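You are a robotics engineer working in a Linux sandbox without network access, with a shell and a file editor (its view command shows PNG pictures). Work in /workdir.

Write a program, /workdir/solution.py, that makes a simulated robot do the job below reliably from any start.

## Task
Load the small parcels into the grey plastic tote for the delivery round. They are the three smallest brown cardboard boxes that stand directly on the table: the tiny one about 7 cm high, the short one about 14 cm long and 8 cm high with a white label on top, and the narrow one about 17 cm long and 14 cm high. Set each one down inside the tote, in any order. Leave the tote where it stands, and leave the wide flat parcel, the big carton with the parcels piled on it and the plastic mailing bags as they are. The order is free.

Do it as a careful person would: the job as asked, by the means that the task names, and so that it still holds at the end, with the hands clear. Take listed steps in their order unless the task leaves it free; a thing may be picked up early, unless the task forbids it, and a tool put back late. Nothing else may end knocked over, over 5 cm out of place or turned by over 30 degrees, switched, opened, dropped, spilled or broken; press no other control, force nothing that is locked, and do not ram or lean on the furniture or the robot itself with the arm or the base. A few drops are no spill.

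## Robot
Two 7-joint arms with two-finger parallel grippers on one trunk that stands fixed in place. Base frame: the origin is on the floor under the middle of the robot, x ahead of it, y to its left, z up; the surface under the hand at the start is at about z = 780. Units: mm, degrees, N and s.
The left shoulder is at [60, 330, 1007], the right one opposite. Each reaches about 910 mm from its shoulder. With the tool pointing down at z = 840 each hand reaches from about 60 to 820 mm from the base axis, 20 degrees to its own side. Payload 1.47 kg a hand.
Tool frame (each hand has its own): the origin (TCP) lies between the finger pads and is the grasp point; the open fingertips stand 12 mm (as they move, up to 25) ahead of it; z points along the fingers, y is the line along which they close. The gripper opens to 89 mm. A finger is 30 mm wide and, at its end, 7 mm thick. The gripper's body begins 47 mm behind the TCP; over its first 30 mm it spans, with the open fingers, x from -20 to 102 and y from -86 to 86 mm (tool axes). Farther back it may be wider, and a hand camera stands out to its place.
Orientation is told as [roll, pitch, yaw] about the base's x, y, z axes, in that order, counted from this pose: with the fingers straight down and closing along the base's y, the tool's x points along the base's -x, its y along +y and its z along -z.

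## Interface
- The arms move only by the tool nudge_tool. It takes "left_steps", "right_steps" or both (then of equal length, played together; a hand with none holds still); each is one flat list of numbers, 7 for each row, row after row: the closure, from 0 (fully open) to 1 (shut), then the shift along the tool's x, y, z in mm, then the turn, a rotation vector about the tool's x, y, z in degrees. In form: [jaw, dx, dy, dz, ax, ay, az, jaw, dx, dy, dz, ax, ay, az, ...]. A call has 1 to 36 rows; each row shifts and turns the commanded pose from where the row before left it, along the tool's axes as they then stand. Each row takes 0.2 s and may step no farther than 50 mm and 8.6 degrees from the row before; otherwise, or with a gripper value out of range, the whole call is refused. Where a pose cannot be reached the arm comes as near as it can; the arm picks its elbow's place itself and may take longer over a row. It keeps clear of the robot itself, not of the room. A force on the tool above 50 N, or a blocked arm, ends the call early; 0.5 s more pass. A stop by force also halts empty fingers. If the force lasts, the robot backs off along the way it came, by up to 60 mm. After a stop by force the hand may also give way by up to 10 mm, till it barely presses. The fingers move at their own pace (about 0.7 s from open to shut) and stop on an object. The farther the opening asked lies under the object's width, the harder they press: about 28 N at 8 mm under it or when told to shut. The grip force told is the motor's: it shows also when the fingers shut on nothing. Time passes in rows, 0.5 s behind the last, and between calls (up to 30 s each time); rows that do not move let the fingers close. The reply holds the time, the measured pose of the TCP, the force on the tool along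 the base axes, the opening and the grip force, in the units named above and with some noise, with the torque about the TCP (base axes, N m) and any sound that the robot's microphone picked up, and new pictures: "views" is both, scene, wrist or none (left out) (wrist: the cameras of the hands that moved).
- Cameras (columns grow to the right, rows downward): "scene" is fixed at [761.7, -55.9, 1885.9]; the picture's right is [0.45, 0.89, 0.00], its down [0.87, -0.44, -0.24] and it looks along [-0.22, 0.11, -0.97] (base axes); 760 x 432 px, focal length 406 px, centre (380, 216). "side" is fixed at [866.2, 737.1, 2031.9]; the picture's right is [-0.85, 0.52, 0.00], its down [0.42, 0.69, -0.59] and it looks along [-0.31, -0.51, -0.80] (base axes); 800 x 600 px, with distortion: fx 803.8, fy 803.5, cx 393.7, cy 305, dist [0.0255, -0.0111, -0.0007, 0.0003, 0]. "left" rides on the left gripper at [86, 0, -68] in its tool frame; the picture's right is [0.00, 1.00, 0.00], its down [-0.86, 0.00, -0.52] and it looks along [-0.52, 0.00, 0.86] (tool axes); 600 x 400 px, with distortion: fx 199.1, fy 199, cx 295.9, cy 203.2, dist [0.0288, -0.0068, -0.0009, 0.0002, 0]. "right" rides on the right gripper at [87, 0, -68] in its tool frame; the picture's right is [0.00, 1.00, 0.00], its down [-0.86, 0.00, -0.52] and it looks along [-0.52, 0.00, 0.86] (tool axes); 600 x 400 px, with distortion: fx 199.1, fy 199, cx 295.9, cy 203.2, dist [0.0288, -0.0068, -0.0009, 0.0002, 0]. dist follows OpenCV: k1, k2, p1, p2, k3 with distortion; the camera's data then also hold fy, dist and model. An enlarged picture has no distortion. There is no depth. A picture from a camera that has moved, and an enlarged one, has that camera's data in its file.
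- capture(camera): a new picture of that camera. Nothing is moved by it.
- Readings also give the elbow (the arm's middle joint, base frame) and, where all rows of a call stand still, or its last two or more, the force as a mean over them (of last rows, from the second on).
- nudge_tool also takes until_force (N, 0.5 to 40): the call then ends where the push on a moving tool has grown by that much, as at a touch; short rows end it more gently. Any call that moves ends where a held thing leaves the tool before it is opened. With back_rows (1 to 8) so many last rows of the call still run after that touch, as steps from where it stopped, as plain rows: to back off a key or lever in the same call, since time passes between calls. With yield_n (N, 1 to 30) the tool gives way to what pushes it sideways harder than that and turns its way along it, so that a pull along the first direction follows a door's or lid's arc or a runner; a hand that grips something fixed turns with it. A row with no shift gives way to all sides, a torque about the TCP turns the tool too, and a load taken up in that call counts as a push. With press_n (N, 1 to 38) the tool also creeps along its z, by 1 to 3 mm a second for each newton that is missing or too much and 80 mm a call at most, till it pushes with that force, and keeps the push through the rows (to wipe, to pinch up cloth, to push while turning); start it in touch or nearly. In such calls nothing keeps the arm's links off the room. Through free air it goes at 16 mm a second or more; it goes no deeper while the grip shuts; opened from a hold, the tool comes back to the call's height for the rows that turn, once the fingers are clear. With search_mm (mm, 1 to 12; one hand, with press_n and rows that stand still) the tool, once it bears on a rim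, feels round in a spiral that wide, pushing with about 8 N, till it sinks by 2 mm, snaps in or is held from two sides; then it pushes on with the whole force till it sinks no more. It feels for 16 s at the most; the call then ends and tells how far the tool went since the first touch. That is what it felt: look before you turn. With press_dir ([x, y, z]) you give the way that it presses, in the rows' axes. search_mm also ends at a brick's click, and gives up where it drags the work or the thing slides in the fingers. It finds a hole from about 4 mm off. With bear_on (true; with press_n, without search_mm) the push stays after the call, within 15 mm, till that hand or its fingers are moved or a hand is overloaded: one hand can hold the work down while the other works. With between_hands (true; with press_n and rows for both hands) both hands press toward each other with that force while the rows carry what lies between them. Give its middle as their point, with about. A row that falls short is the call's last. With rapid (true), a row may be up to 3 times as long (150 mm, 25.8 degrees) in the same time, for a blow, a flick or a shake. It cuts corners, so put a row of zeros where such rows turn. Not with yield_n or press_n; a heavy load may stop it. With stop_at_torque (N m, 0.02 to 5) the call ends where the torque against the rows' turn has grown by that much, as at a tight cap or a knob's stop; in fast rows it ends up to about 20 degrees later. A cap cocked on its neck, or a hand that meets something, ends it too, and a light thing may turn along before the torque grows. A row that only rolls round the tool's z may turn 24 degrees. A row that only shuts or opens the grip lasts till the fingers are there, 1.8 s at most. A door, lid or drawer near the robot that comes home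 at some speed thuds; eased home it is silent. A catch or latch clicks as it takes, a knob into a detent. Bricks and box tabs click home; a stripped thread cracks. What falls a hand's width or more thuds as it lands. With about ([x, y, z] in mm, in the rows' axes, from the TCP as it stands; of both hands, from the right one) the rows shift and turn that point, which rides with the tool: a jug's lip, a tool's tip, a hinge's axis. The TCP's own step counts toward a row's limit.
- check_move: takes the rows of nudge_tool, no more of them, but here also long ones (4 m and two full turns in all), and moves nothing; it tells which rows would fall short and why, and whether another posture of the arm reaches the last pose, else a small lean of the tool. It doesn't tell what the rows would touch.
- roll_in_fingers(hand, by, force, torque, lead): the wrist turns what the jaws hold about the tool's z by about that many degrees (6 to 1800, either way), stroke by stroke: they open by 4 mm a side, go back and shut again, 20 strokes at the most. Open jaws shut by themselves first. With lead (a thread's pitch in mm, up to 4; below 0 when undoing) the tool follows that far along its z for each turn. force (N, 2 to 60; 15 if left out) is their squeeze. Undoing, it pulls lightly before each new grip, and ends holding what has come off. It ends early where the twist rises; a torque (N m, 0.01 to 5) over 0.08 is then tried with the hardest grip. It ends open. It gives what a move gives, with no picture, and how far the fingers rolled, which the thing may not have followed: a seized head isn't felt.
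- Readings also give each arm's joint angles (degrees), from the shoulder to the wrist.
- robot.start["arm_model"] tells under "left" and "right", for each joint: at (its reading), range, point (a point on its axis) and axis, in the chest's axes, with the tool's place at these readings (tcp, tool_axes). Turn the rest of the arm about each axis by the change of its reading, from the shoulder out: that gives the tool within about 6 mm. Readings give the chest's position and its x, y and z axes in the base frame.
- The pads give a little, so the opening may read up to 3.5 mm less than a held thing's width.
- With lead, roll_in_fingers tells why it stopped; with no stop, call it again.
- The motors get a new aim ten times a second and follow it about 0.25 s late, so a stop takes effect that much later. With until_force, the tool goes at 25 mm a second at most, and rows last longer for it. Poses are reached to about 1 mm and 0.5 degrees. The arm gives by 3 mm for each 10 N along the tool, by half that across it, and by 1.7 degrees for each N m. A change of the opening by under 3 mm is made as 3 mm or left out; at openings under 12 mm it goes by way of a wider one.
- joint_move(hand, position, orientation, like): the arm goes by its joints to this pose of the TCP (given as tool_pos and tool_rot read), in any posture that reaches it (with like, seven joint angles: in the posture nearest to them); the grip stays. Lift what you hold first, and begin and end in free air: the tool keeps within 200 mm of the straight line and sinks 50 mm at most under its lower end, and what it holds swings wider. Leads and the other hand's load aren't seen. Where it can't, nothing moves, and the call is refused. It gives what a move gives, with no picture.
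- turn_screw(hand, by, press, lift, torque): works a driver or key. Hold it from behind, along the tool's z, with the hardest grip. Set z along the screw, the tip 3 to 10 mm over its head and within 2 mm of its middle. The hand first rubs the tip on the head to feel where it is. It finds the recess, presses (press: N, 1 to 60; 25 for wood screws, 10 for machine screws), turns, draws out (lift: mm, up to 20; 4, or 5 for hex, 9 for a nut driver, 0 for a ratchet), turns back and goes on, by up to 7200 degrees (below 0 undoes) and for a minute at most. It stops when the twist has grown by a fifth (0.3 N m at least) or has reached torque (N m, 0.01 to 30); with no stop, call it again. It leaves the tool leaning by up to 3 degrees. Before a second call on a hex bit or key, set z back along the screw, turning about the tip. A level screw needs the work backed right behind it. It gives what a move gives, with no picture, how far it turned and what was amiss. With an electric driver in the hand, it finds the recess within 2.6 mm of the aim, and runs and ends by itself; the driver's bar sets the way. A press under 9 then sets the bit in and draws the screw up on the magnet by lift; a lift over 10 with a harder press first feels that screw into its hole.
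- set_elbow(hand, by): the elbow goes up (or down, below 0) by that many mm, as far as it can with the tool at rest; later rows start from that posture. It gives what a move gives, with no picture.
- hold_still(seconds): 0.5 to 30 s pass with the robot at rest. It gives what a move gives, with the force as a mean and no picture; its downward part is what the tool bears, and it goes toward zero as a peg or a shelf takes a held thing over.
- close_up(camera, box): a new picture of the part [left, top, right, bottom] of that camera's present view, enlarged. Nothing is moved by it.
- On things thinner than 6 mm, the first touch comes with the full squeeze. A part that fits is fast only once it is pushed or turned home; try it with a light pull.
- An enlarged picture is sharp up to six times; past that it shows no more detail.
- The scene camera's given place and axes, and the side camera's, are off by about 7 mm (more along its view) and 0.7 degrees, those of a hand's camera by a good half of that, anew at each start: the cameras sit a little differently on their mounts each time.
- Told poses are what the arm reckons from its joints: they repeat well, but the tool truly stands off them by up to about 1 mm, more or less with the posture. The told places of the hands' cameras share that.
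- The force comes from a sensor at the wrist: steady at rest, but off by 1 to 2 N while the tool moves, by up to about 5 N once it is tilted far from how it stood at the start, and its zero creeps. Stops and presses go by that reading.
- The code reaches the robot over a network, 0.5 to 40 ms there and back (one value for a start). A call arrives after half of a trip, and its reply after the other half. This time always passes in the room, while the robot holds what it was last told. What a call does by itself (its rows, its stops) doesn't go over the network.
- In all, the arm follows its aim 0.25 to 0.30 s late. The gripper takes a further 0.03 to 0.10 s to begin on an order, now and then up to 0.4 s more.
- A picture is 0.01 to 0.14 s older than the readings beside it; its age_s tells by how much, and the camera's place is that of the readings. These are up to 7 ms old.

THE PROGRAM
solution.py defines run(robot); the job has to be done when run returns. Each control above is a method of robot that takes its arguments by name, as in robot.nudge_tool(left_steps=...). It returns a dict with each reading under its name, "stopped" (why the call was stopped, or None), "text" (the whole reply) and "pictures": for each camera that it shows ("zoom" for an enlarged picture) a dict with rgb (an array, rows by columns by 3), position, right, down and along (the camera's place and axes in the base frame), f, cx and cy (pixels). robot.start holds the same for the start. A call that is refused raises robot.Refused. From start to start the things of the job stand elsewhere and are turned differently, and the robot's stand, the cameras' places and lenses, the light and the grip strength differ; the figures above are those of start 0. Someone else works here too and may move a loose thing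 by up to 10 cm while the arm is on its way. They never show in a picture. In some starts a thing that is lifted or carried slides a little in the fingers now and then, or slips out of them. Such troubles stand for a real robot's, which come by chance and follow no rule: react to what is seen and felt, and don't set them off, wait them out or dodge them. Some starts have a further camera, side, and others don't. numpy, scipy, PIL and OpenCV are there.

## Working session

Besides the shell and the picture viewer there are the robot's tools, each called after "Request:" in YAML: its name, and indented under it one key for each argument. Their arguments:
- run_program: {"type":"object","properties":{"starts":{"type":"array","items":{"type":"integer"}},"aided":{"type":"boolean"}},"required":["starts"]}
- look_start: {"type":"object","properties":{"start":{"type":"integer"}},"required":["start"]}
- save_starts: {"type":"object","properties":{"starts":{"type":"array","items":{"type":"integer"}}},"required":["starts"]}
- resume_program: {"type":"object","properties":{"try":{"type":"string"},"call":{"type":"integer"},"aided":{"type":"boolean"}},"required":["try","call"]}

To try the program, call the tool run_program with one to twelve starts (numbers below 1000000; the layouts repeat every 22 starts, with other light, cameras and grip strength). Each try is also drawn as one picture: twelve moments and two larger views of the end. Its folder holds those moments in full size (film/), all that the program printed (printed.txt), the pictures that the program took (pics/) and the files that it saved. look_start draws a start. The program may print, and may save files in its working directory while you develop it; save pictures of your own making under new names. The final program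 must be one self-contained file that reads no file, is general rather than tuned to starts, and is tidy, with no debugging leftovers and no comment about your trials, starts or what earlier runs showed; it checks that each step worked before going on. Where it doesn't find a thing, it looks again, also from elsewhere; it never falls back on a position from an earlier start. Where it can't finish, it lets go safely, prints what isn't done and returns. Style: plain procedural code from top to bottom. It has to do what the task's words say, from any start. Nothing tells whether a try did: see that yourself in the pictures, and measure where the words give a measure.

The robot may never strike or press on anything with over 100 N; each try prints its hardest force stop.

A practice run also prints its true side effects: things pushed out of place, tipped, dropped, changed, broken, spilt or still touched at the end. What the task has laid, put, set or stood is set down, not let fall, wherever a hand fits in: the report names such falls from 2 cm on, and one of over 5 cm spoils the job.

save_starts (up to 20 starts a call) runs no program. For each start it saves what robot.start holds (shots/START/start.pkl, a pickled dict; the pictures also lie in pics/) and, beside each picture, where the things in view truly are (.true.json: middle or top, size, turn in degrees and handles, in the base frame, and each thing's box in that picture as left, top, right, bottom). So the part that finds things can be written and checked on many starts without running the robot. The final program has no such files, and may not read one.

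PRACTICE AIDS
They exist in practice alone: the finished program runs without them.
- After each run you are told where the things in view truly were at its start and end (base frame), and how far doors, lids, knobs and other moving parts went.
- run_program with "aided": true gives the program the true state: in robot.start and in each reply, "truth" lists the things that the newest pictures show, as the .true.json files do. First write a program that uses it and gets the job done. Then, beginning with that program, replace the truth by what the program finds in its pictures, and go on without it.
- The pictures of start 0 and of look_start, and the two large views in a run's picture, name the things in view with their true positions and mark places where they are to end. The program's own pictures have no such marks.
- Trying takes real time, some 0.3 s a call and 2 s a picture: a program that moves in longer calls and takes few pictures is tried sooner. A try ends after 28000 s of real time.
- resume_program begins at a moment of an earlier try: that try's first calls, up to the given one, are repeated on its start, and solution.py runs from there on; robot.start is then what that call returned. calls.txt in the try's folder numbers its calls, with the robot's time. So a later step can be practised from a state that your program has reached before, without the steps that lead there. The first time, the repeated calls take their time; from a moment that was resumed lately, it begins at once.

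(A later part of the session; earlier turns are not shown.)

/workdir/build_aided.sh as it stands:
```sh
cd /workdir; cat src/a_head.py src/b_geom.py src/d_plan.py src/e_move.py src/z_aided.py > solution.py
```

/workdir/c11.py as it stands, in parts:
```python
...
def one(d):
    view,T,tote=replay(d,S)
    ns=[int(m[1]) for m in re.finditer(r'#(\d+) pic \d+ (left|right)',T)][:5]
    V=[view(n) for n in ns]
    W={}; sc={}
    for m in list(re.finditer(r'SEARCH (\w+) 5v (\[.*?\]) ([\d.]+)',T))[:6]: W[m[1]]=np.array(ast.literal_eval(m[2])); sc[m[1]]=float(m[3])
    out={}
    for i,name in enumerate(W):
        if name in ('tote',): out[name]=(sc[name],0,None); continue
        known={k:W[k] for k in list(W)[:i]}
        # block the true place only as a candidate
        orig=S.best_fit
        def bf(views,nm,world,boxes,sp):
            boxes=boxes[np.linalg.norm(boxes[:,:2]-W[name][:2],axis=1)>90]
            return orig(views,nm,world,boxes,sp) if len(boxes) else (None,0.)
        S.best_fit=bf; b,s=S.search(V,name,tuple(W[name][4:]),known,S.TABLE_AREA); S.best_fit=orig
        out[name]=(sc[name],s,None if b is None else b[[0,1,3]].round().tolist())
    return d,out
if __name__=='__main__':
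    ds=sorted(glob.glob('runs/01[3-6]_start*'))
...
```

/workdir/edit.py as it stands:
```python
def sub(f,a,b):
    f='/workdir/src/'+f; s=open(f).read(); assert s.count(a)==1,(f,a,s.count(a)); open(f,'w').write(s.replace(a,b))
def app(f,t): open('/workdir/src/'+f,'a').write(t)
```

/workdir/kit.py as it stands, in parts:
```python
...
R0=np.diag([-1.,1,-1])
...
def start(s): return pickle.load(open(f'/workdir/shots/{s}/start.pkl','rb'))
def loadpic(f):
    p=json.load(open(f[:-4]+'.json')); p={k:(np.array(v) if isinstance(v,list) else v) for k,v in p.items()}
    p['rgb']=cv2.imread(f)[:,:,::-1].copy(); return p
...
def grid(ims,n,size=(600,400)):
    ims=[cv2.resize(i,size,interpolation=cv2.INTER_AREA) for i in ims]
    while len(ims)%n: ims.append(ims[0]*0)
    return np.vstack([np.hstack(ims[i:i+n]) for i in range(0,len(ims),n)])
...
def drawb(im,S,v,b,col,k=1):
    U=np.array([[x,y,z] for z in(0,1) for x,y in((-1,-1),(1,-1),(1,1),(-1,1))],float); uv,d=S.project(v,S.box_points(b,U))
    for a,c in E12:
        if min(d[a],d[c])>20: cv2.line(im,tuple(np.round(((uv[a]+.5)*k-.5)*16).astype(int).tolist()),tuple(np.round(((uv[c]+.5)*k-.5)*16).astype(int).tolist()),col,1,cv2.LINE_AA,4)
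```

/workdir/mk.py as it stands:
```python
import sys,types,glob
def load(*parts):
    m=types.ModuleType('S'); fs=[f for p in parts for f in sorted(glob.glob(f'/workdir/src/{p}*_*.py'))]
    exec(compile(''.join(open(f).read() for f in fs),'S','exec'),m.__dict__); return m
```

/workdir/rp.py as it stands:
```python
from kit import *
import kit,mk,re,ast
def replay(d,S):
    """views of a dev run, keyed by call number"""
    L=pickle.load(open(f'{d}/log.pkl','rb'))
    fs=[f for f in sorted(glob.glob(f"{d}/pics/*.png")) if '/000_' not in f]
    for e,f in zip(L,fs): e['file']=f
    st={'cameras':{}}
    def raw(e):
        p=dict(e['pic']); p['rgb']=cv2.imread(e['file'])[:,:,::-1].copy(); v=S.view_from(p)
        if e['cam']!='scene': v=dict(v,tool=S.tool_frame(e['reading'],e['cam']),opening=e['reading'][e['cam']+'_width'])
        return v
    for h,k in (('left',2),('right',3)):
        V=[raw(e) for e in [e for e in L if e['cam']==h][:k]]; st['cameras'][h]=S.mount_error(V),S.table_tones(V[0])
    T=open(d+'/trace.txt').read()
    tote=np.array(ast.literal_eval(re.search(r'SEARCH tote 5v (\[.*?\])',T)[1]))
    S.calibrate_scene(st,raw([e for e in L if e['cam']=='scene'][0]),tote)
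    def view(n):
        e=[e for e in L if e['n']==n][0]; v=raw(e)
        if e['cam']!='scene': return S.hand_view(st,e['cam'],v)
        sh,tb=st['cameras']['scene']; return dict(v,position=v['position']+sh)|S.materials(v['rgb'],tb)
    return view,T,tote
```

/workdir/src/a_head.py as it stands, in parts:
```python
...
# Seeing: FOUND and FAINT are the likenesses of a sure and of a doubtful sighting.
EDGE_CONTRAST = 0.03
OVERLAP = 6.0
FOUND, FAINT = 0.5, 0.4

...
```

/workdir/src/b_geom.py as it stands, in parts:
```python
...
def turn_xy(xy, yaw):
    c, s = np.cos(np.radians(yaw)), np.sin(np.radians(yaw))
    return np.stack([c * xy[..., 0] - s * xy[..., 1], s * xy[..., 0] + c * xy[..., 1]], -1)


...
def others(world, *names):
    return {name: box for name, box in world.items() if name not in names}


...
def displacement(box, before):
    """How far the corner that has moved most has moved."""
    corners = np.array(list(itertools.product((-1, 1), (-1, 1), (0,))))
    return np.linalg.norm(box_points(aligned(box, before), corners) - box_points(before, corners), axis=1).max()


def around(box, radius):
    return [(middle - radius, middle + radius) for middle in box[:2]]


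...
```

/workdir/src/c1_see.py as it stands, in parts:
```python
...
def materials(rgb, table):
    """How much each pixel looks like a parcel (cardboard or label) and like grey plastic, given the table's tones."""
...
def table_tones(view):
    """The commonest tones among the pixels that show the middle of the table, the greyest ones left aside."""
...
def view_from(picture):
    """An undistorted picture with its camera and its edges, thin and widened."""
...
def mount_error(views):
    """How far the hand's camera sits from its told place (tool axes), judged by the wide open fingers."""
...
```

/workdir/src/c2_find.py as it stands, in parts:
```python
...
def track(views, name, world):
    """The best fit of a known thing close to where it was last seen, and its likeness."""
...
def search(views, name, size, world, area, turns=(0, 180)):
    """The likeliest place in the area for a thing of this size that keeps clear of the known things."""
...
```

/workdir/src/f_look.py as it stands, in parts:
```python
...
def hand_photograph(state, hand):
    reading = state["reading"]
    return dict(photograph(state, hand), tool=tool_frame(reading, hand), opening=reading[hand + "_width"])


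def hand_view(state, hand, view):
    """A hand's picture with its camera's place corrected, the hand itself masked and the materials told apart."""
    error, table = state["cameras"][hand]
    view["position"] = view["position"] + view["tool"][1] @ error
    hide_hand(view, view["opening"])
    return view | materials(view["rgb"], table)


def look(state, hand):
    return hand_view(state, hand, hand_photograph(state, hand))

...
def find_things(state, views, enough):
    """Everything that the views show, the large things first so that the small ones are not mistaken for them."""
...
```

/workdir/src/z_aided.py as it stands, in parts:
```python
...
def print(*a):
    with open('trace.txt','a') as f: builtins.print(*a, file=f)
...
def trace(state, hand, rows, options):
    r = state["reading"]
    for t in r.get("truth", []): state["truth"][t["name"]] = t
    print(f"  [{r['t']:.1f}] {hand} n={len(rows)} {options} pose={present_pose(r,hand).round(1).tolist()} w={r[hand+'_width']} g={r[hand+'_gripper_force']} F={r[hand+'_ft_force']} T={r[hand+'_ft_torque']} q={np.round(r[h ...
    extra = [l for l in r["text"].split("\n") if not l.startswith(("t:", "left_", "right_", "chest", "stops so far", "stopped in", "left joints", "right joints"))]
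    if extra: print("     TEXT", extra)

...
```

View /workdir/runs/021_start122/film.png

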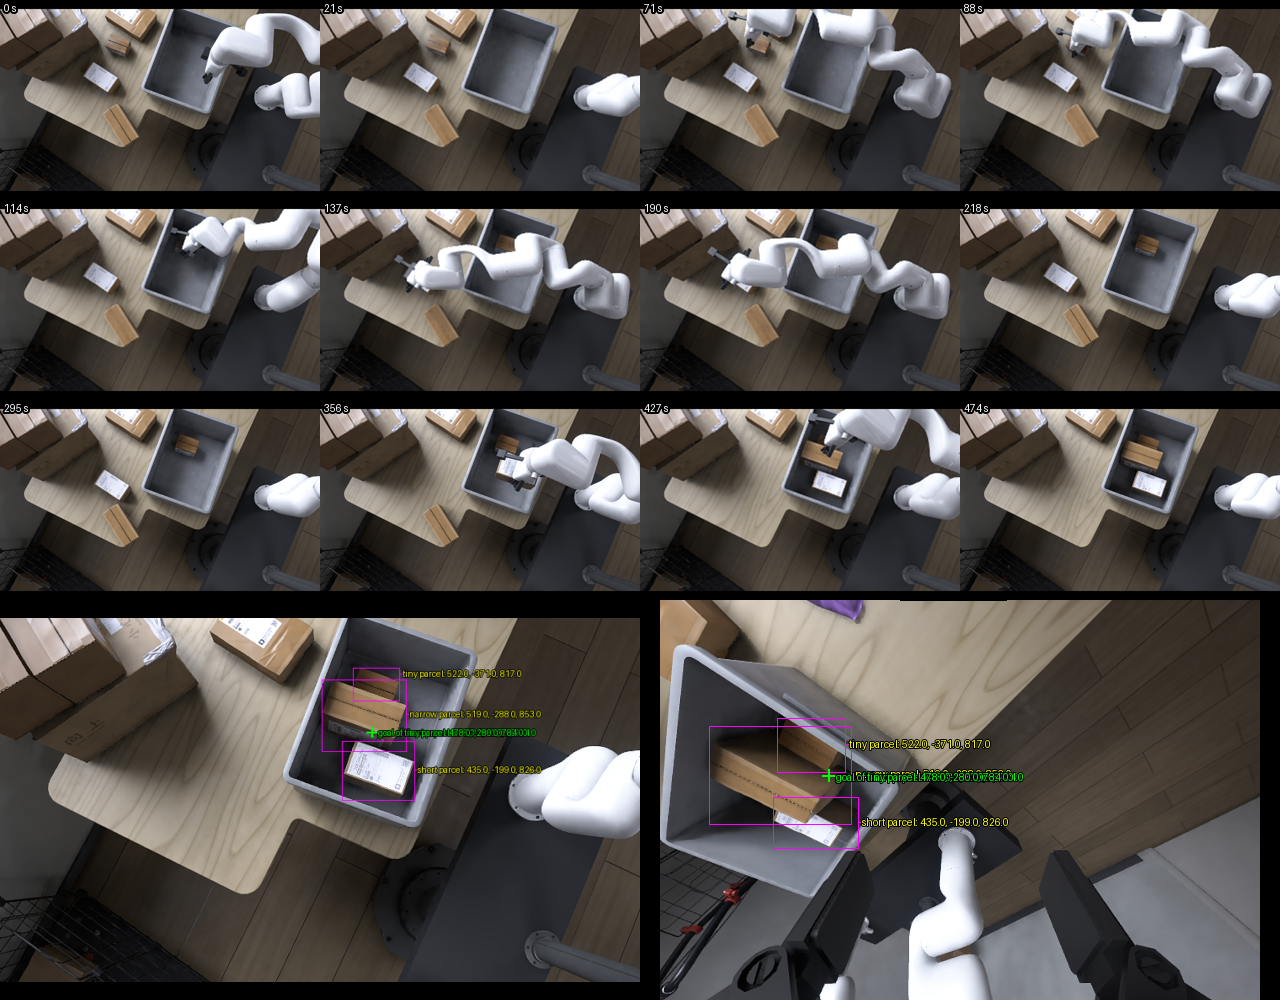

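```bash
cd /workdir && awk '{printf "%s:%s:%s ",$1,$2,substr($4,1,3)}' runs/021_start122/calls.txt; echo; ls runs/021_start122/pics | grep png | tr '\n' ' '; ls runs/021_start122/film
```

```text
1:7.5:nud 2:14.4:nud 3:14.5:cap 4:16.5:nud 5:16.6:cap 6:21.0:nud 7:21.0:cap 8:25.5:nud 9:25.5:cap 10:28.8:nud 11:28.8:cap 12:31.0:nud 13:31.0:cap 14:62.4:nud 15:66.0:nud 16:66.8:set 17:71.3:nud 18:71.4:cap 19:76.8:nud 20:76.8:cap 21:78.3:nud 22:82.5:nud 23:88.5:nud 24:89.8:nud 25:93.0:nud 26:96.4:nud 27:96.5:cap 28:96.5:cap 29:97.9:set 30:107.8:nud 31:112.7:nud 32:114.1:nud 33:116.0:nud 34:118.4:nud 35:118.4:cap 36:120.5:nud 37:124.3:nud 38:125.3:set 39:129.1:nud 40:129.1:cap 41:134.7:nud 42:134.7:cap 43:136.9:nud 44:138.9:nud 45:143.6:nud 46:146.6:nud 47:146.6:cap 48:148.6:nud 49:148.6:cap 50:152.3:nud 51:152.3:cap 52:156.7:nud 53:156.8:cap 54:160.0:nud 55:160.0:cap 56:162.2:nud 57:162.2:cap 58:189.8:nud 59:190.9:set 60:194.7:nud 61:194.7:cap 62:200.2:nud 63:200.2:cap 64:202.5:nud 65:204.4:nud 66:209.2:nud 67:212.2:nud 68:212.2:cap 69:214.2:nud 70:214.3:cap 71:218.0:nud 72:218.0:cap 73:222.4:nud 74:222.4:cap 75:225.7:nud 76:225.7:cap 77:227.9:nud 78:227.9:cap 79:254.4:nud 80:255.3:set 81:258.6:nud 82:258.7:cap 83:260.8:nud 84:264.7:nud 85:269.1:nud 86:275.7:nud 87:277.6:nud 88:279.8:nud 89:281.8:nud 90:286.4:nud 91:289.3:nud 92:289.3:cap 93:291.4:nud 94:291.4:cap 95:295.1:nud 96:295.1:cap 97:299.5:nud 98:299.5:cap 99:302.8:nud 100:302.8:cap 101:305.0:nud 102:305.0:cap 103:329.8:nud 104:331.1:set 105:334.9:nud 106:334.9:cap 107:340.5:nud 108:340.5:cap 109:342.1:nud 110:346.3:nud 111:347.6:nud 112:349.0:nud 113:352.2:nud 114:355.6:nud 115:355.6:cap 116:355.7:cap 117:357.1:set 118:367.2:nud 119:372.0:nud 120:373.4:nud 121:375.4:nud 122:377.7:nud 123:377.7:cap 124:381.4:nud 125:382.8:set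 126:384.4:nud 127:384.4:cap 128:390.0:nud 129:390.0:cap 130:391.6:nud 131:395.8:nud 132:397.7:nud 133:400.9:nud 134:404.9:nud 135:404.9:cap 136:405.0:cap 137:406.6:set 138:416.6:nud 139:421.2:nud 140:422.6:nud 141:424.6:nud 142:426.6:nud 143:426.6:cap 144:429.9:nud 145:431.6:joi 146:434.5:nud 147:434.5:cap 148:436.6:nud 149:436.6:cap 150:440.3:nud 151:440.3:cap 152:444.7:nud 153:444.8:cap 154:448.0:nud 155:448.0:cap 156:450.2:nud 157:450.2:cap 158:473.7:nud 
000_left.png 000_right.png 000_scene.png 000_side.png 005_left.png 007_left.png 010_scene.png 012_right.png 015_right.png 017_right.png 024_right.png 027_right.png 037_right.png 038_scene.png 047_right.png 054_right.png 056_right.png 063_left.png 065_left.png 067_scene.png 069_right.png 071_right.png 074_right.png 079_right.png 082_right.png 088_left.png 090_left.png 092_scene.png 094_right.png 096_right.png 098_right.png 103_right.png 115_left.png 117_left.png 119_scene.png 121_right.png 123_right.png 125_right.png 130_right.png 132_right.png 140_right.png 141_scene.png 149_right.png 153_right.png 155_right.png 162_right.png 163_scene.png 171_right.png 175_left.png 177_left.png 179_scene.png 181_right.png 183_right.png 185_right.png 00_0s.png
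01_21s.png
02_71s.png
03_88s.png
04_114s.png
05_137s.png
06_190s.png
07_218s.png
08_295s.png
09_356s.png
10_427s.png
11_474s.png
```

```bash
cd /workdir && python - <<'E'
from kit import *
d='runs/021_start122/pics/'
cv2.imwrite('v.png',grid([cv2.imread(d+f+'_right.png') for f in('054','056','079','082','130','132')],2,(900,600)))
E
cat runs/021_start122/pics/056_right.json
```

```text
{"position": [845.4, -56.7, 999.4], "right": [-0.1304, -0.9915, 0.0003], "down": [-0.9913, 0.1304, 0.0196], "along": [-0.0194, 0.0022, -0.9998], "f": 199.1, "cx": 295.9, "cy": 203.2, "fy": 199.0, "dist": [0.0288, -0.0068, -0.0009, 0.0002, 0], "model": "radial", "age_s": 0.02}
```

View /workdir/v.png

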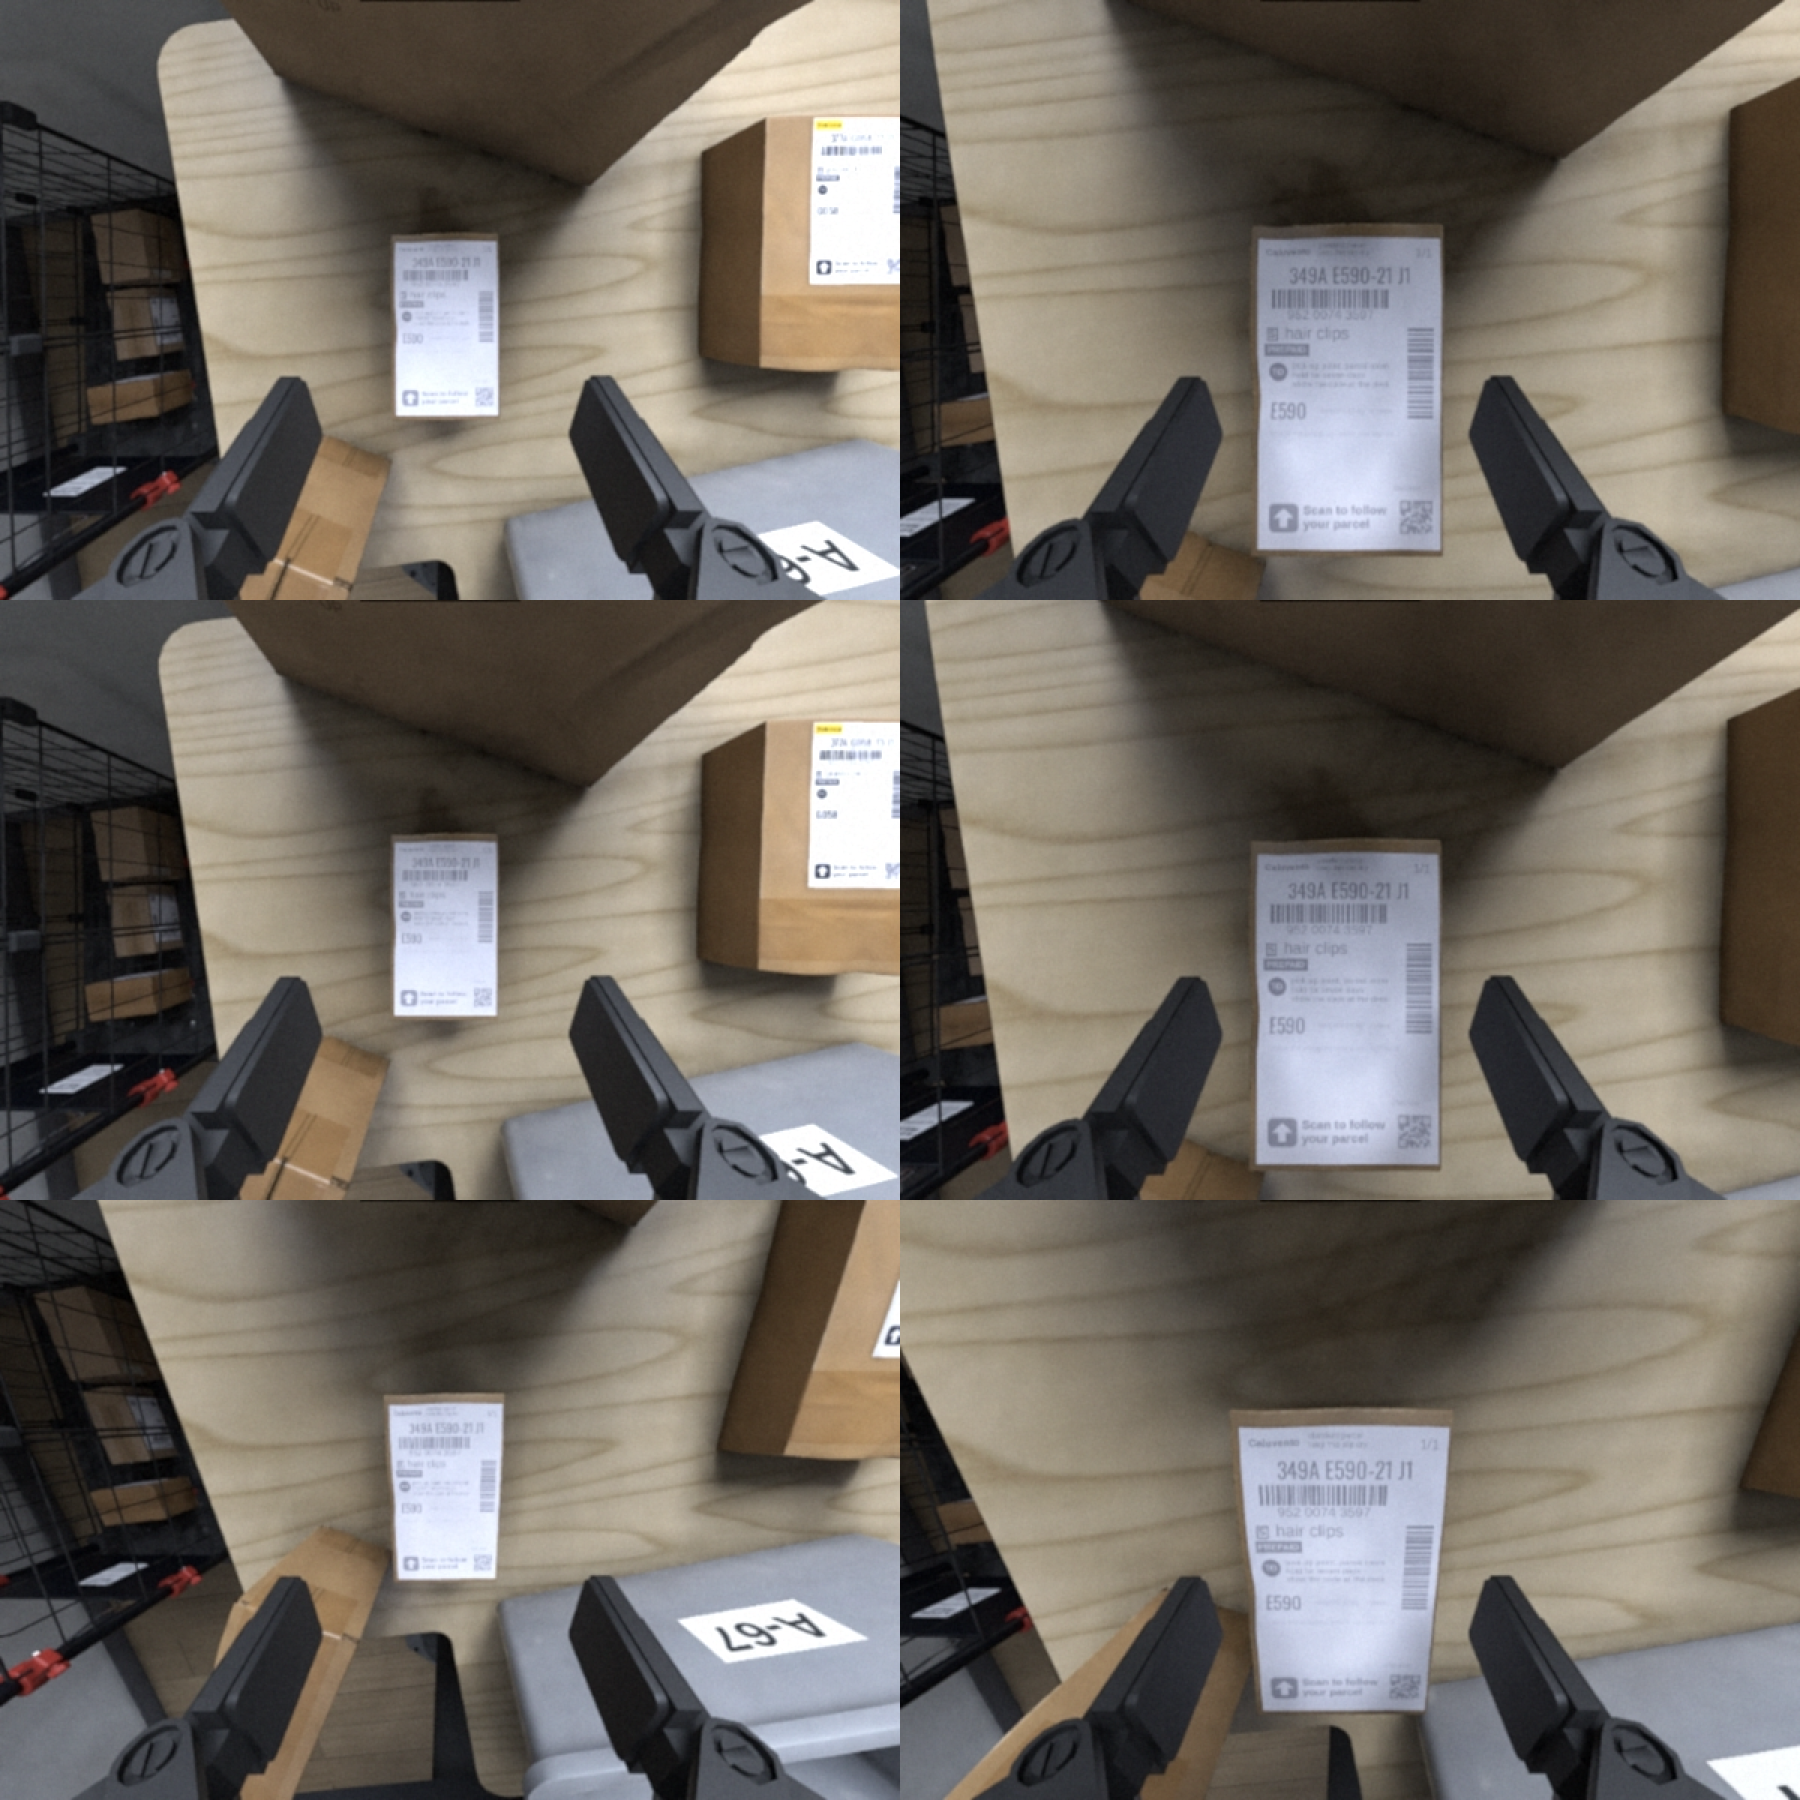

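```bash
cd /workdir && cat > rq.py <<'E'
"""replay pictures of a pure run"""
from kit import *
import mk
def toolframe(p,hand):
    s=start(0); q=s['pictures'][hand]
    R=Rot.from_euler('xyz',s[hand+'_tool_rot'],degrees=True).as_matrix()@R0
    C=np.array([q['right'],q['down'],q['along']]).T; M=R.T@C; off=R.T@(np.array(q['position'])-s[hand+'_tool_pos'])
    Rt=np.array([p['right'],p['down'],p['along']]).T@np.linalg.inv(M)
    return p['position']-Rt@off,Rt
def pure(d,S):
    st={'cameras':{},'loaded':{},'slipped':set()}
    def raw(f,op=88.7):
        p=loadpic(f); h=f.split('_')[-1][:-4]
        return h,dict(S.view_from(p),tool=toolframe(p,h),opening=op)
    first=[]
    for h,k in(('left',2),('right',3)):
        V=[raw(f)[1] for f in sorted(glob.glob(f'{d}/pics/*_{h}.png'))[1:k+1]]
        st['cameras'][h]=S.mount_error(V),S.table_tones(V[0]); first+=[S.hand_view(st,h,v) for v in V]
    def view(n,op=88.7):
        h,v=raw(glob.glob(f'{d}/pics/{n:03d}_*.png')[0],op); return S.hand_view(st,h,v)
    return st,first,view
E
cat > c18.py <<'E'
from rq import *
S=mk.load('a','b','c','d','e','f')
st,first,view=pure('runs/021_start122',S); print(st['cameras'])
w=S.find_things(st,first,0.5); print({k:v.round(1).tolist() for k,v in w.items()})
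ims=[]
for a,b in((54,56),(79,82)):
    seen,sc=S.search([view(a)],'short',w['short'][4:],S.others(w,'short','tiny'),S.around(w['short'],110)); print(seen.round(1),sc)
    v=view(b); c,sc=S.track([v],'short',S.others(w,'tiny')|{'short':seen}); print(c.round(1),sc,S.displacement(c,seen))
    im=cv2.resize(np.uint8(v['rgb'])[:,:,::-1],None,fx=1.5,fy=1.5); drawb(im,S,v,c,(0,255,0),1.5); ims+=[im,cv2.cvtColor(np.uint8(127+127*v['parcel']),cv2.COLOR_GRAY2BGR)]
cv2.imwrite('v.png',grid(ims,2,(900,600)))
E
python c18.py
```

```text
{'left': (array([ 2.85,  1.75, -4.9 ]), array([4.841548  , 0.08176716, 0.13410294], dtype=float32)), 'right': (array([-3.8 , -1.25, 11.5 ]), array([5.110521  , 0.05565282, 0.10646333], dtype=float32))}
{'tote': [478.9, -278.9, 780.0, 95.6, 400.0, 300.0, 180.0], 'flat': [827.5, -383.5, 780.0, -8.2, 206.0, 146.0, 62.0], 'carton': [1102.9, -121.2, 780.0, 63.3, 329.0, 240.0, 233.0], 'narrow': [620.5, 96.2, 780.0, 149.2, 168.0, 80.0, 139.0], 'short': [807.8, -53.3, 780.0, 171.9, 142.0, 83.0, 85.0], 'tiny': [815.5, -228.8, 780.0, 184.5, 100.0, 68.0, 66.0]}
[810.7 -52.3 780.  172.3 142.   83.   85. ] 0.6827221092557552
[809.5 -51.5 780.  172.8 142.   83.   85. ] 0.3901241068144 2.023329153384723
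[810.9 -53.1 780.  172.6 142.   83.   85. ] 0.6724913925958599
[823.6 -53.8 780.  174.2 142.   83.   85. ] 0.36334398142665403 14.095577263914338
```

View /workdir/v.png

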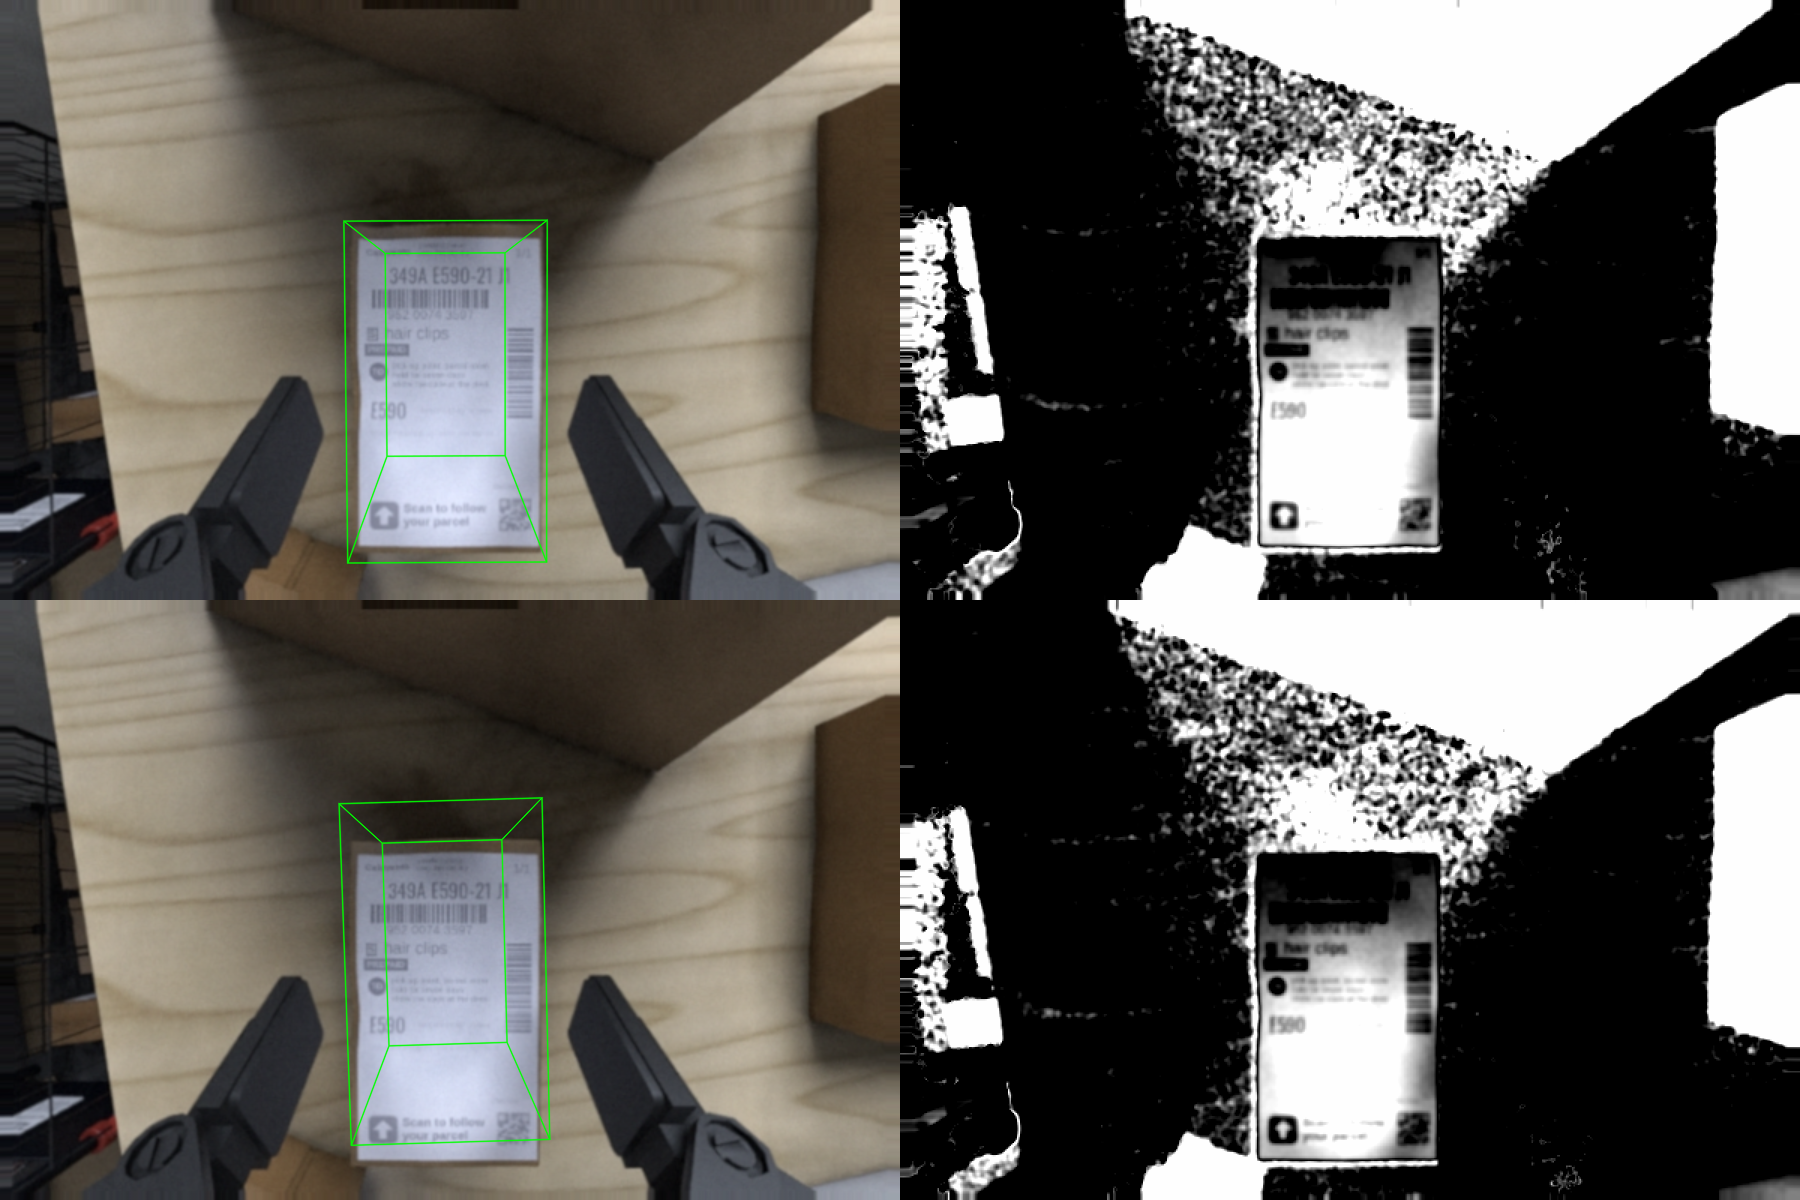

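```bash
cd /workdir && cat > c19.py <<'E'
import glob,re,ast,numpy as np
R=[];C=[]
for d in sorted(glob.glob('runs/01[0-9]_start*')):
    try: T=open(d+'/trace.txt').read().split('\n')
    except: continue
    T=[l for l in T if not l.startswith(' ')]
    for i,l in enumerate(T):
        if l.startswith('AIM_AT') and T[i-1].startswith('TRACK'):
            R.append((float(T[i-1].split()[-2]),T[i-1].split()[1],float(T[i-2].split()[-2]),d[5:],l.split()[1][:5]))
    m=[l for l in T if l.startswith('SURVEY')]
    if m:
        c=ast.literal_eval(re.search(r'cams (\{.*\})',m[0])[1]); C+=[c['left'],c['right']]
for n in('tiny','short','narrow'):
    r=sorted(x for x in R if x[1]==n); print(n,len(r),np.percentile([x[0] for x in r],[5,50]),r[:6]); print('   confirm',sorted(x[2] for x in r)[:8])
C=np.array(C); print(C.mean(0),C.std(0),C.min(0),C.max(0))
E
python c19.py
```

```text
tiny 129 [0.708 0.83 ] [(0.61, 'tiny', 0.67, '017_start99', '[671.'), (0.61, 'tiny', 0.78, '017_start106', '[710.'), (0.63, 'tiny', 0.89, '013_start51', '[366.'), (0.66, 'tiny', 0.68, '016_start89', '[653.'), (0.69, 'tiny', 0.84, '014_start60', '[620.'), (0.7, 'tiny', 0.75, '017_start99', '[669.')]
   confirm [0.67, 0.68, 0.74, 0.75, 0.75, 0.75, 0.75, 0.75]
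short 112 [0.591 0.77 ] [(0.49, 'short', 0.55, '018_start114', '[764.'), (0.5, 'short', 0.63, '018_start114', '[760.'), (0.52, 'short', 0.9, '018_start118', '[737.'), (0.52, 'short', 0.99, '018_start114', '[765.'), (0.55, 'short', 0.87, '015_start76', '[738.'), (0.58, 'short', 0.99, '010_start48', '[758.')]
   confirm [0.55, 0.63, 0.78, 0.78, 0.82, 0.82, 0.82, 0.83]
narrow 115 [0.67 0.77] [(0.61, 'narrow', 0.69, '015_start76', '[662.'), (0.61, 'narrow', 0.79, '019_start120', '[661.'), (0.62, 'narrow', 0.69, '014_start59', '[597.'), (0.65, 'narrow', 0.72, '017_start103', '[598.'), (0.65, 'narrow', 0.74, '017_start97', '[562.'), (0.67, 'narrow', 0.76, '014_start70', '[332.')]
   confirm [0.69, 0.69, 0.69, 0.7, 0.71, 0.72, 0.73, 0.73]
[-0.73611111  0.02722222  1.36833333] [3.40934604 2.43321531 4.56540706] [-10.6  -6.2  -9. ] [ 8.8  7.  14. ]
```

```bash
cd /workdir && cat > c20.py <<'E'
from rq import *
import rp,re,ast,sys
from multiprocessing import Pool
S=mk.load('a','b','c','d','e','f')
def rises(v,n,w,seen):
    return [S.track([v],n,w|{n:seen+np.eye(7)[2]*r}) for r in(-5,-2.5,0,2.5,5)]
def one(d):
    try: view,T,tote=rp.replay(d,S)
    except Exception as e: return []
    T=T.split('\n'); out=[]; pic=None; ev=[]
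    for l in T:
        m=re.match(r'  #(\d+) pic',l)
        if m: pic=int(m[1])
        elif not l.startswith(' '): ev.append((l,pic))
    for i,(l,pic) in enumerate(ev):
        if l.startswith('AIM_AT') and ev[i-1][0].startswith('TRACK'):
            n=ev[i-1][0].split()[1]; seen=np.array(ast.literal_eval(re.search(r'(\[.*?\])',ev[i-2][0])[1]))
            v=view(pic); f=rises(v,n,{},seen)
            rng=np.random.default_rng(pic); fake=[]
            for k in range(2):
                sh=S.turn_xy(np.array([rng.uniform(30,100),0]),rng.uniform(0,360)); b=seen+[*sh,0,rng.uniform(-20,20),0,0,0]
                g=S.track([v],n,{n:b}); fake.append(round(float(g[1]),2))
            out.append((d[5:],n,[round(float(x[1]),2) for x in f],[round(float(S.turn_xy(x[0][:2]-seen[:2],-seen[3])[1]),1) for x in f],fake))
    return out
if __name__=='__main__':
    st,first,view=pure('runs/021_start122',S)
    for b,seen in((56,[810.7,-52.3,780,172.3,142,83,85]),(82,[810.9,-53.1,780,172.6,142,83,85])):
        print([(x[0][[0,1,3]].round(1).tolist(),round(x[1],2)) for x in rises(view(b),'short',{},np.array(seen))])
    with Pool(4) as p: R=sum(p.map(one,sorted(glob.glob('runs/01[6-9]_start*'))),[])
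    pickle.dump(R,open('c20.pkl','wb'))
    for n in S.PARCELS:
        r=[x for x in R if x[1]==n]; A=np.array([x[2] for x in r]); D=np.array([x[3] for x in r])
        print(n,len(r),'mid',np.sort(A[:,2])[:4],'best',np.sort(A.max(1))[:4],'argmax',np.bincount(A.argmax(1),minlength=5),'across sd',D[:,2].std().round(2),D[np.arange(len(D)),A.argmax(1)].std().round(2),np.abs(D[:,2]).max())
        print('   fake',np.percentile([f for x in r for f in x[4]],[50,75,90,100]))
E
nproc; time OMP_NUM_THREADS=1 python c20.py
```

```text
2
[([804.7, -52.3, 172.3], np.float64(0.37)), ([806.2, -52.5, 172.5], np.float64(0.37)), ([809.3, -51.6, 172.8], np.float64(0.39)), ([822.9, -54.3, 172.3], np.float64(0.37)), ([813.0, -50.6, 172.1], np.float64(0.38))]
[([826.6, -55.4, 172.4], np.float64(0.3)), ([823.8, -53.2, 174.0], np.float64(0.34)), ([823.6, -53.8, 174.2], np.float64(0.36)), ([823.1, -53.6, 173.1], np.float64(0.36)), ([823.4, -52.2, 172.2], np.float64(0.37))]
tiny 59 mid [0.61 0.61 0.66 0.7 ] best [0.62 0.65 0.7  0.71] argmax [ 0  0 14 40  5] across sd 0.69 0.71 3.0
   fake [0.25  0.38  0.513 0.9  ]
short 60 mid [0.49 0.5  0.52 0.52] best [0.5  0.52 0.52 0.53] argmax [ 1  1 34 22  2] across sd 0.89 0.81 2.0
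   fake [0.21  0.34  0.491 0.8  ]
narrow 64 mid [0.61 0.65 0.65 0.68] best [0.76 0.77 0.79 0.79] argmax [ 0  0  6 58  0] across sd 0.75 0.72 1.4
   fake [0.38   0.5025 0.583  0.82  ]
real	3m19.716s
user	5m59.405s
sys	0m13.633s
```

```bash
cd /workdir && cat > c21.py <<'E'
from rq import *
import rp,re,ast,sys
from multiprocessing import Pool
S=mk.load('a','b','c','d','e','f')
_m=S.materials
def keep(rgb,table): return _m(rgb,table)|{'table':table}
S.materials=keep
SH=(0,0.25,0.5,0.8)
def shades(v,n,seen): return [S.track([v|_m(v['rgb'],v['table']-[s,0,0])],n,{n:seen}) for s in SH]
def one(d):
    try: view,T,tote=rp.replay(d,S)
    except Exception as e: return []
    T=T.split('\n'); out=[]; pic=None; ev=[]
    for l in T:
        m=re.match(r'  #(\d+) pic',l)
        if m: pic=int(m[1])
        elif not l.startswith(' '): ev.append((l,pic))
    for i,(l,pic) in enumerate(ev):
        if l.startswith('AIM_AT') and ev[i-1][0].startswith('TRACK'):
            n=ev[i-1][0].split()[1]; seen=np.array(ast.literal_eval(re.search(r'(\[.*?\])',ev[i-2][0])[1]))
            f=shades(view(pic),n,seen); g=shades(view(ev[i-2][1]),n,seen)
            out.append((d[5:],n,[round(float(x[1]),2) for x in f],[round(float(S.turn_xy(x[0][:2]-seen[:2],-seen[3])[1]),1) for x in f],[round(float(x[1]),2) for x in g],seen[2]))
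    return out
if __name__=='__main__':
    st,first,view=pure('runs/021_start122',S)
    for b,seen in((54,[810.7,-52.3,780,172.3,142,83,85]),(56,[810.7,-52.3,780,172.3,142,83,85]),(82,[810.9,-53.1,780,172.6,142,83,85])):
        print([(x[0][[0,1,3]].round(1).tolist(),round(float(x[1]),2)) for x in shades(view(b),'short',np.array(seen))])
    with Pool(2) as p: R=sum(p.map(one,sorted(glob.glob('runs/01[346-9]_start*'))),[])
    pickle.dump(R,open('c21.pkl','wb'))
    for n in S.PARCELS:
        r=[x for x in R if x[1]==n]; A=np.array([x[2] for x in r]); D=np.array([x[3] for x in r]); G=np.array([x[4] for x in r])
        print(n,len(r)); print(' close',np.sort(A,0)[:4].T.tolist(),A.mean(0).round(2),'sd',D.std(0).round(2)); print(' conf',np.sort(G,0)[:4].T.tolist(),G.mean(0).round(2))
    print([x for x in R if x[5]>781])
E
time OMP_NUM_THREADS=1 python c21.py
```

```text
[([810.7, -52.3, 172.2], 0.68), ([810.6, -52.5, 172.2], 0.81), ([810.6, -52.5, 172.2], 0.82), ([810.6, -52.3, 172.3], 0.82)]
[([809.3, -51.6, 172.8], 0.39), ([809.0, -51.6, 172.5], 0.71), ([809.0, -51.6, 172.5], 0.76), ([809.0, -51.6, 172.5], 0.76)]
[([823.6, -53.8, 174.2], 0.36), ([809.1, -51.8, 172.4], 0.69), ([809.1, -51.8, 172.4], 0.77), ([809.1, -51.8, 172.3], 0.77)]
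tiny 104
 close [[0.61, 0.61, 0.63, 0.66], [0.61, 0.62, 0.64, 0.66], [0.61, 0.61, 0.61, 0.64], [0.53, 0.61, 0.61, 0.61]] [0.82 0.82 0.81 0.81] sd [0.79 0.84 0.93 1.  ]
 conf [[0.67, 0.68, 0.75, 0.75], [0.66, 0.68, 0.75, 0.75], [0.66, 0.67, 0.68, 0.75], [0.6, 0.66, 0.68, 0.72]] [0.85 0.85 0.85 0.84]
short 87
 close [[0.49, 0.5, 0.52, 0.52], [0.59, 0.61, 0.64, 0.66], [0.58, 0.59, 0.63, 0.66], [0.58, 0.58, 0.62, 0.66]] [0.76 0.79 0.8  0.79] sd [0.87 0.91 0.91 0.87]
 conf [[0.55, 0.64, 0.78, 0.79], [0.77, 0.78, 0.8, 0.81], [0.69, 0.77, 0.78, 0.8], [0.66, 0.77, 0.77, 0.8]] [0.92 0.92 0.91 0.91]
narrow 93
 close [[0.61, 0.62, 0.65, 0.65], [0.61, 0.62, 0.65, 0.65], [0.61, 0.62, 0.65, 0.65], [0.61, 0.62, 0.63, 0.65]] [0.77 0.77 0.76 0.76] sd [0.73 0.73 0.73 0.74]
 conf [[0.69, 0.69, 0.71, 0.72], [0.69, 0.69, 0.71, 0.72], [0.69, 0.69, 0.71, 0.71], [0.69, 0.69, 0.71, 0.71]] [0.8  0.79 0.79 0.79]
[('013_start51', 'tiny', [0.63, 0.83, 0.84, 0.8], [0.4, 3.9, 4.1, 3.9], [0.93, 0.93, 0.9, 0.8], np.float64(784.0)), ('013_start55', 'tiny', [0.89, 0.79, 0.68, 0.61], [-0.7, -0.7, -0.7, -0.7], [0.97, 0.89, 0.79, 0.72], np.float64(784.0)), ('014_start59', 'tiny', [0.91, 0.84, 0.74, 0.72], [-0.0, -0.0, 3.5, 3.5], [0.86, 0.92, 0.83, 0.79], np.float64(784.0)), ('014_start59', 'tiny', [0.93, 0.88, 0.77, 0.71], [-0.1, -0.0, 0.1, 3.4], [0.89, 0.89, 0.85, 0.79], np.float64(784.0)), ('014_start63', 'short', [0.86, 0.84, 0.79, 0.71], [-0.5, -0.5, -0.6, -0.5], [1.04, 1.02, 0.97, 0.91], np.float64(784.0)), ('014_start66', 'tiny', [0.72, 0.66, 0.61, 0.53], [2.2, 2.2, 2.3, 2.4], [0.79, 0.75, 0.67, 0.6], np.float64(784.0)), ('014_start66', 'short', [0.69, 0.64, 0.58, 0.58], [0.9, 2.4, 2.4, 0.8], [0.82, 0.8, 0.69, 0.66], np.float64(784.0)), ('014_start68', 'narrow', [0.8, 0.78, 0.72, 0.66], [1.2, 1.2, 1.2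, 1.2], [0.81, 0.8, 0.76, 0.72], np.float64(784.0)), ('014_start69', 'short', [0.9, 1.0, 0.92, 0.79], [-0.7, -1.0, -1.0, -1.0], [1.09, 1.12, 1.01, 0.89], np.float64(784.0)), ('014_start70', 'narrow', [0.67, 0.7, 0.69, 0.67], [2.4, 2.2, 2.2, 2.2], [0.76, 0.74, 0.73, 0.72], np.float64(784.0)), ('014_start71', 'tiny', [0.88, 0.88, 0.86, 0.8], [1.2, 1.2, 1.0, 1.0], [0.87, 0.87, 0.86, 0.76], np.float64(784.0))]
real	4m47.262s
user	8m56.594s
sys	0m14.183s
```

```bash
cd /workdir && python - <<'E'
from edit import *
sub('a_head.py','EDGE_CONTRAST = 0.03\n','EDGE_CONTRAST = 0.03\nHAND_SHADE = 0.25\n')
sub('f_look.py','def hand_view(state, hand, view):','def hand_view(state, hand, view, shade=0.0):')
sub('f_look.py','''    return view | materials(view["rgb"], table)


def look(state, hand):
    return hand_view(state, hand, hand_photograph(state, hand))''','''    return view | materials(view["rgb"], table - np.float32([shade, 0, 0]))


def look(state, hand):
    """A view of what lies close under the hand, in its shadow."""
    return hand_view(state, hand, hand_photograph(state, hand), HAND_SHADE)''')
E
cat > cl.py <<'E'
import sys
for d in sys.argv[1:]:
    L=[l.split() for l in open(d+'/calls.txt')]; t=0; s=''
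    for l in L:
        dt=float(l[1])-t; t=float(l[1])
        s+= 'c' if l[3]=='capture' else ' E' if l[3]=='set_elbow' else ' J' if l[3]=='joint_move' else f' {dt:.1f}' if dt<15 else '\n   |'
    print(d,s)
E
python cl.py runs/021_start133 runs/021_start138 runs/021_start141 runs/021_start142
```

```text
runs/021_start133  7.7 6.5c 2.1c 4.3c 4.5c 3.3c 2.2c
   | 3.0 E 4.6c 5.4c 1.7 4.4 1.5 3.2 1.4 4.2 3.0c 2.0c 3.7c 1.4 4.4c 3.3c 2.2c
   | 4.9 E 3.8c 5.6c 1.6 4.1 1.4 1.4 3.2 3.7cc E 10.0 4.0 1.4 2.0 2.1c 5.3 J 1.4 4.3 E 4.4c 5.5c 1.6 4.4 1.5 3.2 3.2cc E 9.9 4.7 1.3 2.0 2.4c 3.7 3.6 E 1.6c 5.5c 1.7 4.4 1.5 3.6 3.4cc E 10.0 3.7 1.4 2.0 1.9c 3.4c 2.1c 3.7c 1.5 4.3c 3.2c 2.3c
   |
runs/021_start138  4.8 J 6.5c 2.0c 4.5c 4.4c 3.2c 2.2c
   | E 3.7c 5.5c 1.7 4.1 1.4 1.1 3.2 4.0cc E 10.0 4.8 1.4 2.0 2.3c 1.9 2.8 E 4.6c 5.4c 1.6 4.3 1.6 3.2 3.1cc E 10.0 3.2 2.1 1.4 1.9 2.4c 3.7 4.7 E 1.6c 5.5c 1.6 4.4 1.6 1.5 1.4 1.9 1.8 3.3c 2.0c 3.7c 1.4 4.4c 3.3c 2.2c
   | 5.0 E 1.5c 5.6c 1.6 4.4 1.5 3.2 3.3cc E 9.9 4.6 1.4 1.9 2.0c 3.6c 2.0c 3.6c 4.4c 3.3c 2.2c
   |
runs/021_start141  7.2 6.8c 2.1c 4.3c 4.5c 3.2c 2.2c
   | E 3.7c 5.5c 1.7 4.3 1.4 1.3 3.1 1.3 4.4 2.9c 2.0c 3.7c 4.4c 3.3c 2.2c
   | E 3.8c 5.3c 1.6 4.3 1.4 1.1 1.4 3.1 3.6cc E 10.0 4.1 1.3 2.0 2.1c 2.0 4.6 E 4.6c 5.4c 1.6 3.8 1.8 3.4 3.8cc E 9.9 4.6 1.4 1.9 2.4c 1.7 3.5 E 1.6c 5.4c 1.6 4.3 2.1 2.1 1.4 1.9 1.4 4.6 J 3.0c 2.0c 3.7c 4.5c 3.2c 2.2c
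   | E 1.6c 5.3c 1.6 4.3 1.6 3.1 4.0cc E 10.0 4.2 2.2 1.9 2.0c 3.2 3.0c 2.0c 3.7c 4.4c 3.2c 2.2c
   |
runs/021_start142  7.3 6.5c 2.1c 4.6c 4.6c 3.2c 2.2c
   | 3.2 E 4.5c 5.3c 1.6 4.4 1.4 3.2 3.7cc E 9.9 3.6 1.7 2.0 2.4c 3.5 4.0 E 1.7c 5.8c 1.7 4.4 1.5 3.2 3.8cc E 10.1 4.8 1.4 1.9 2.0c 4.3 E 3.7c 5.7c 1.7 4.2 1.4 1.3 3.2 4.2cc E 10.1 3.8 1.6 1.4 2.0 2.1c 4.1c 2.0c 3.8c 1.4 4.4c 3.3c 2.2c
   |
```

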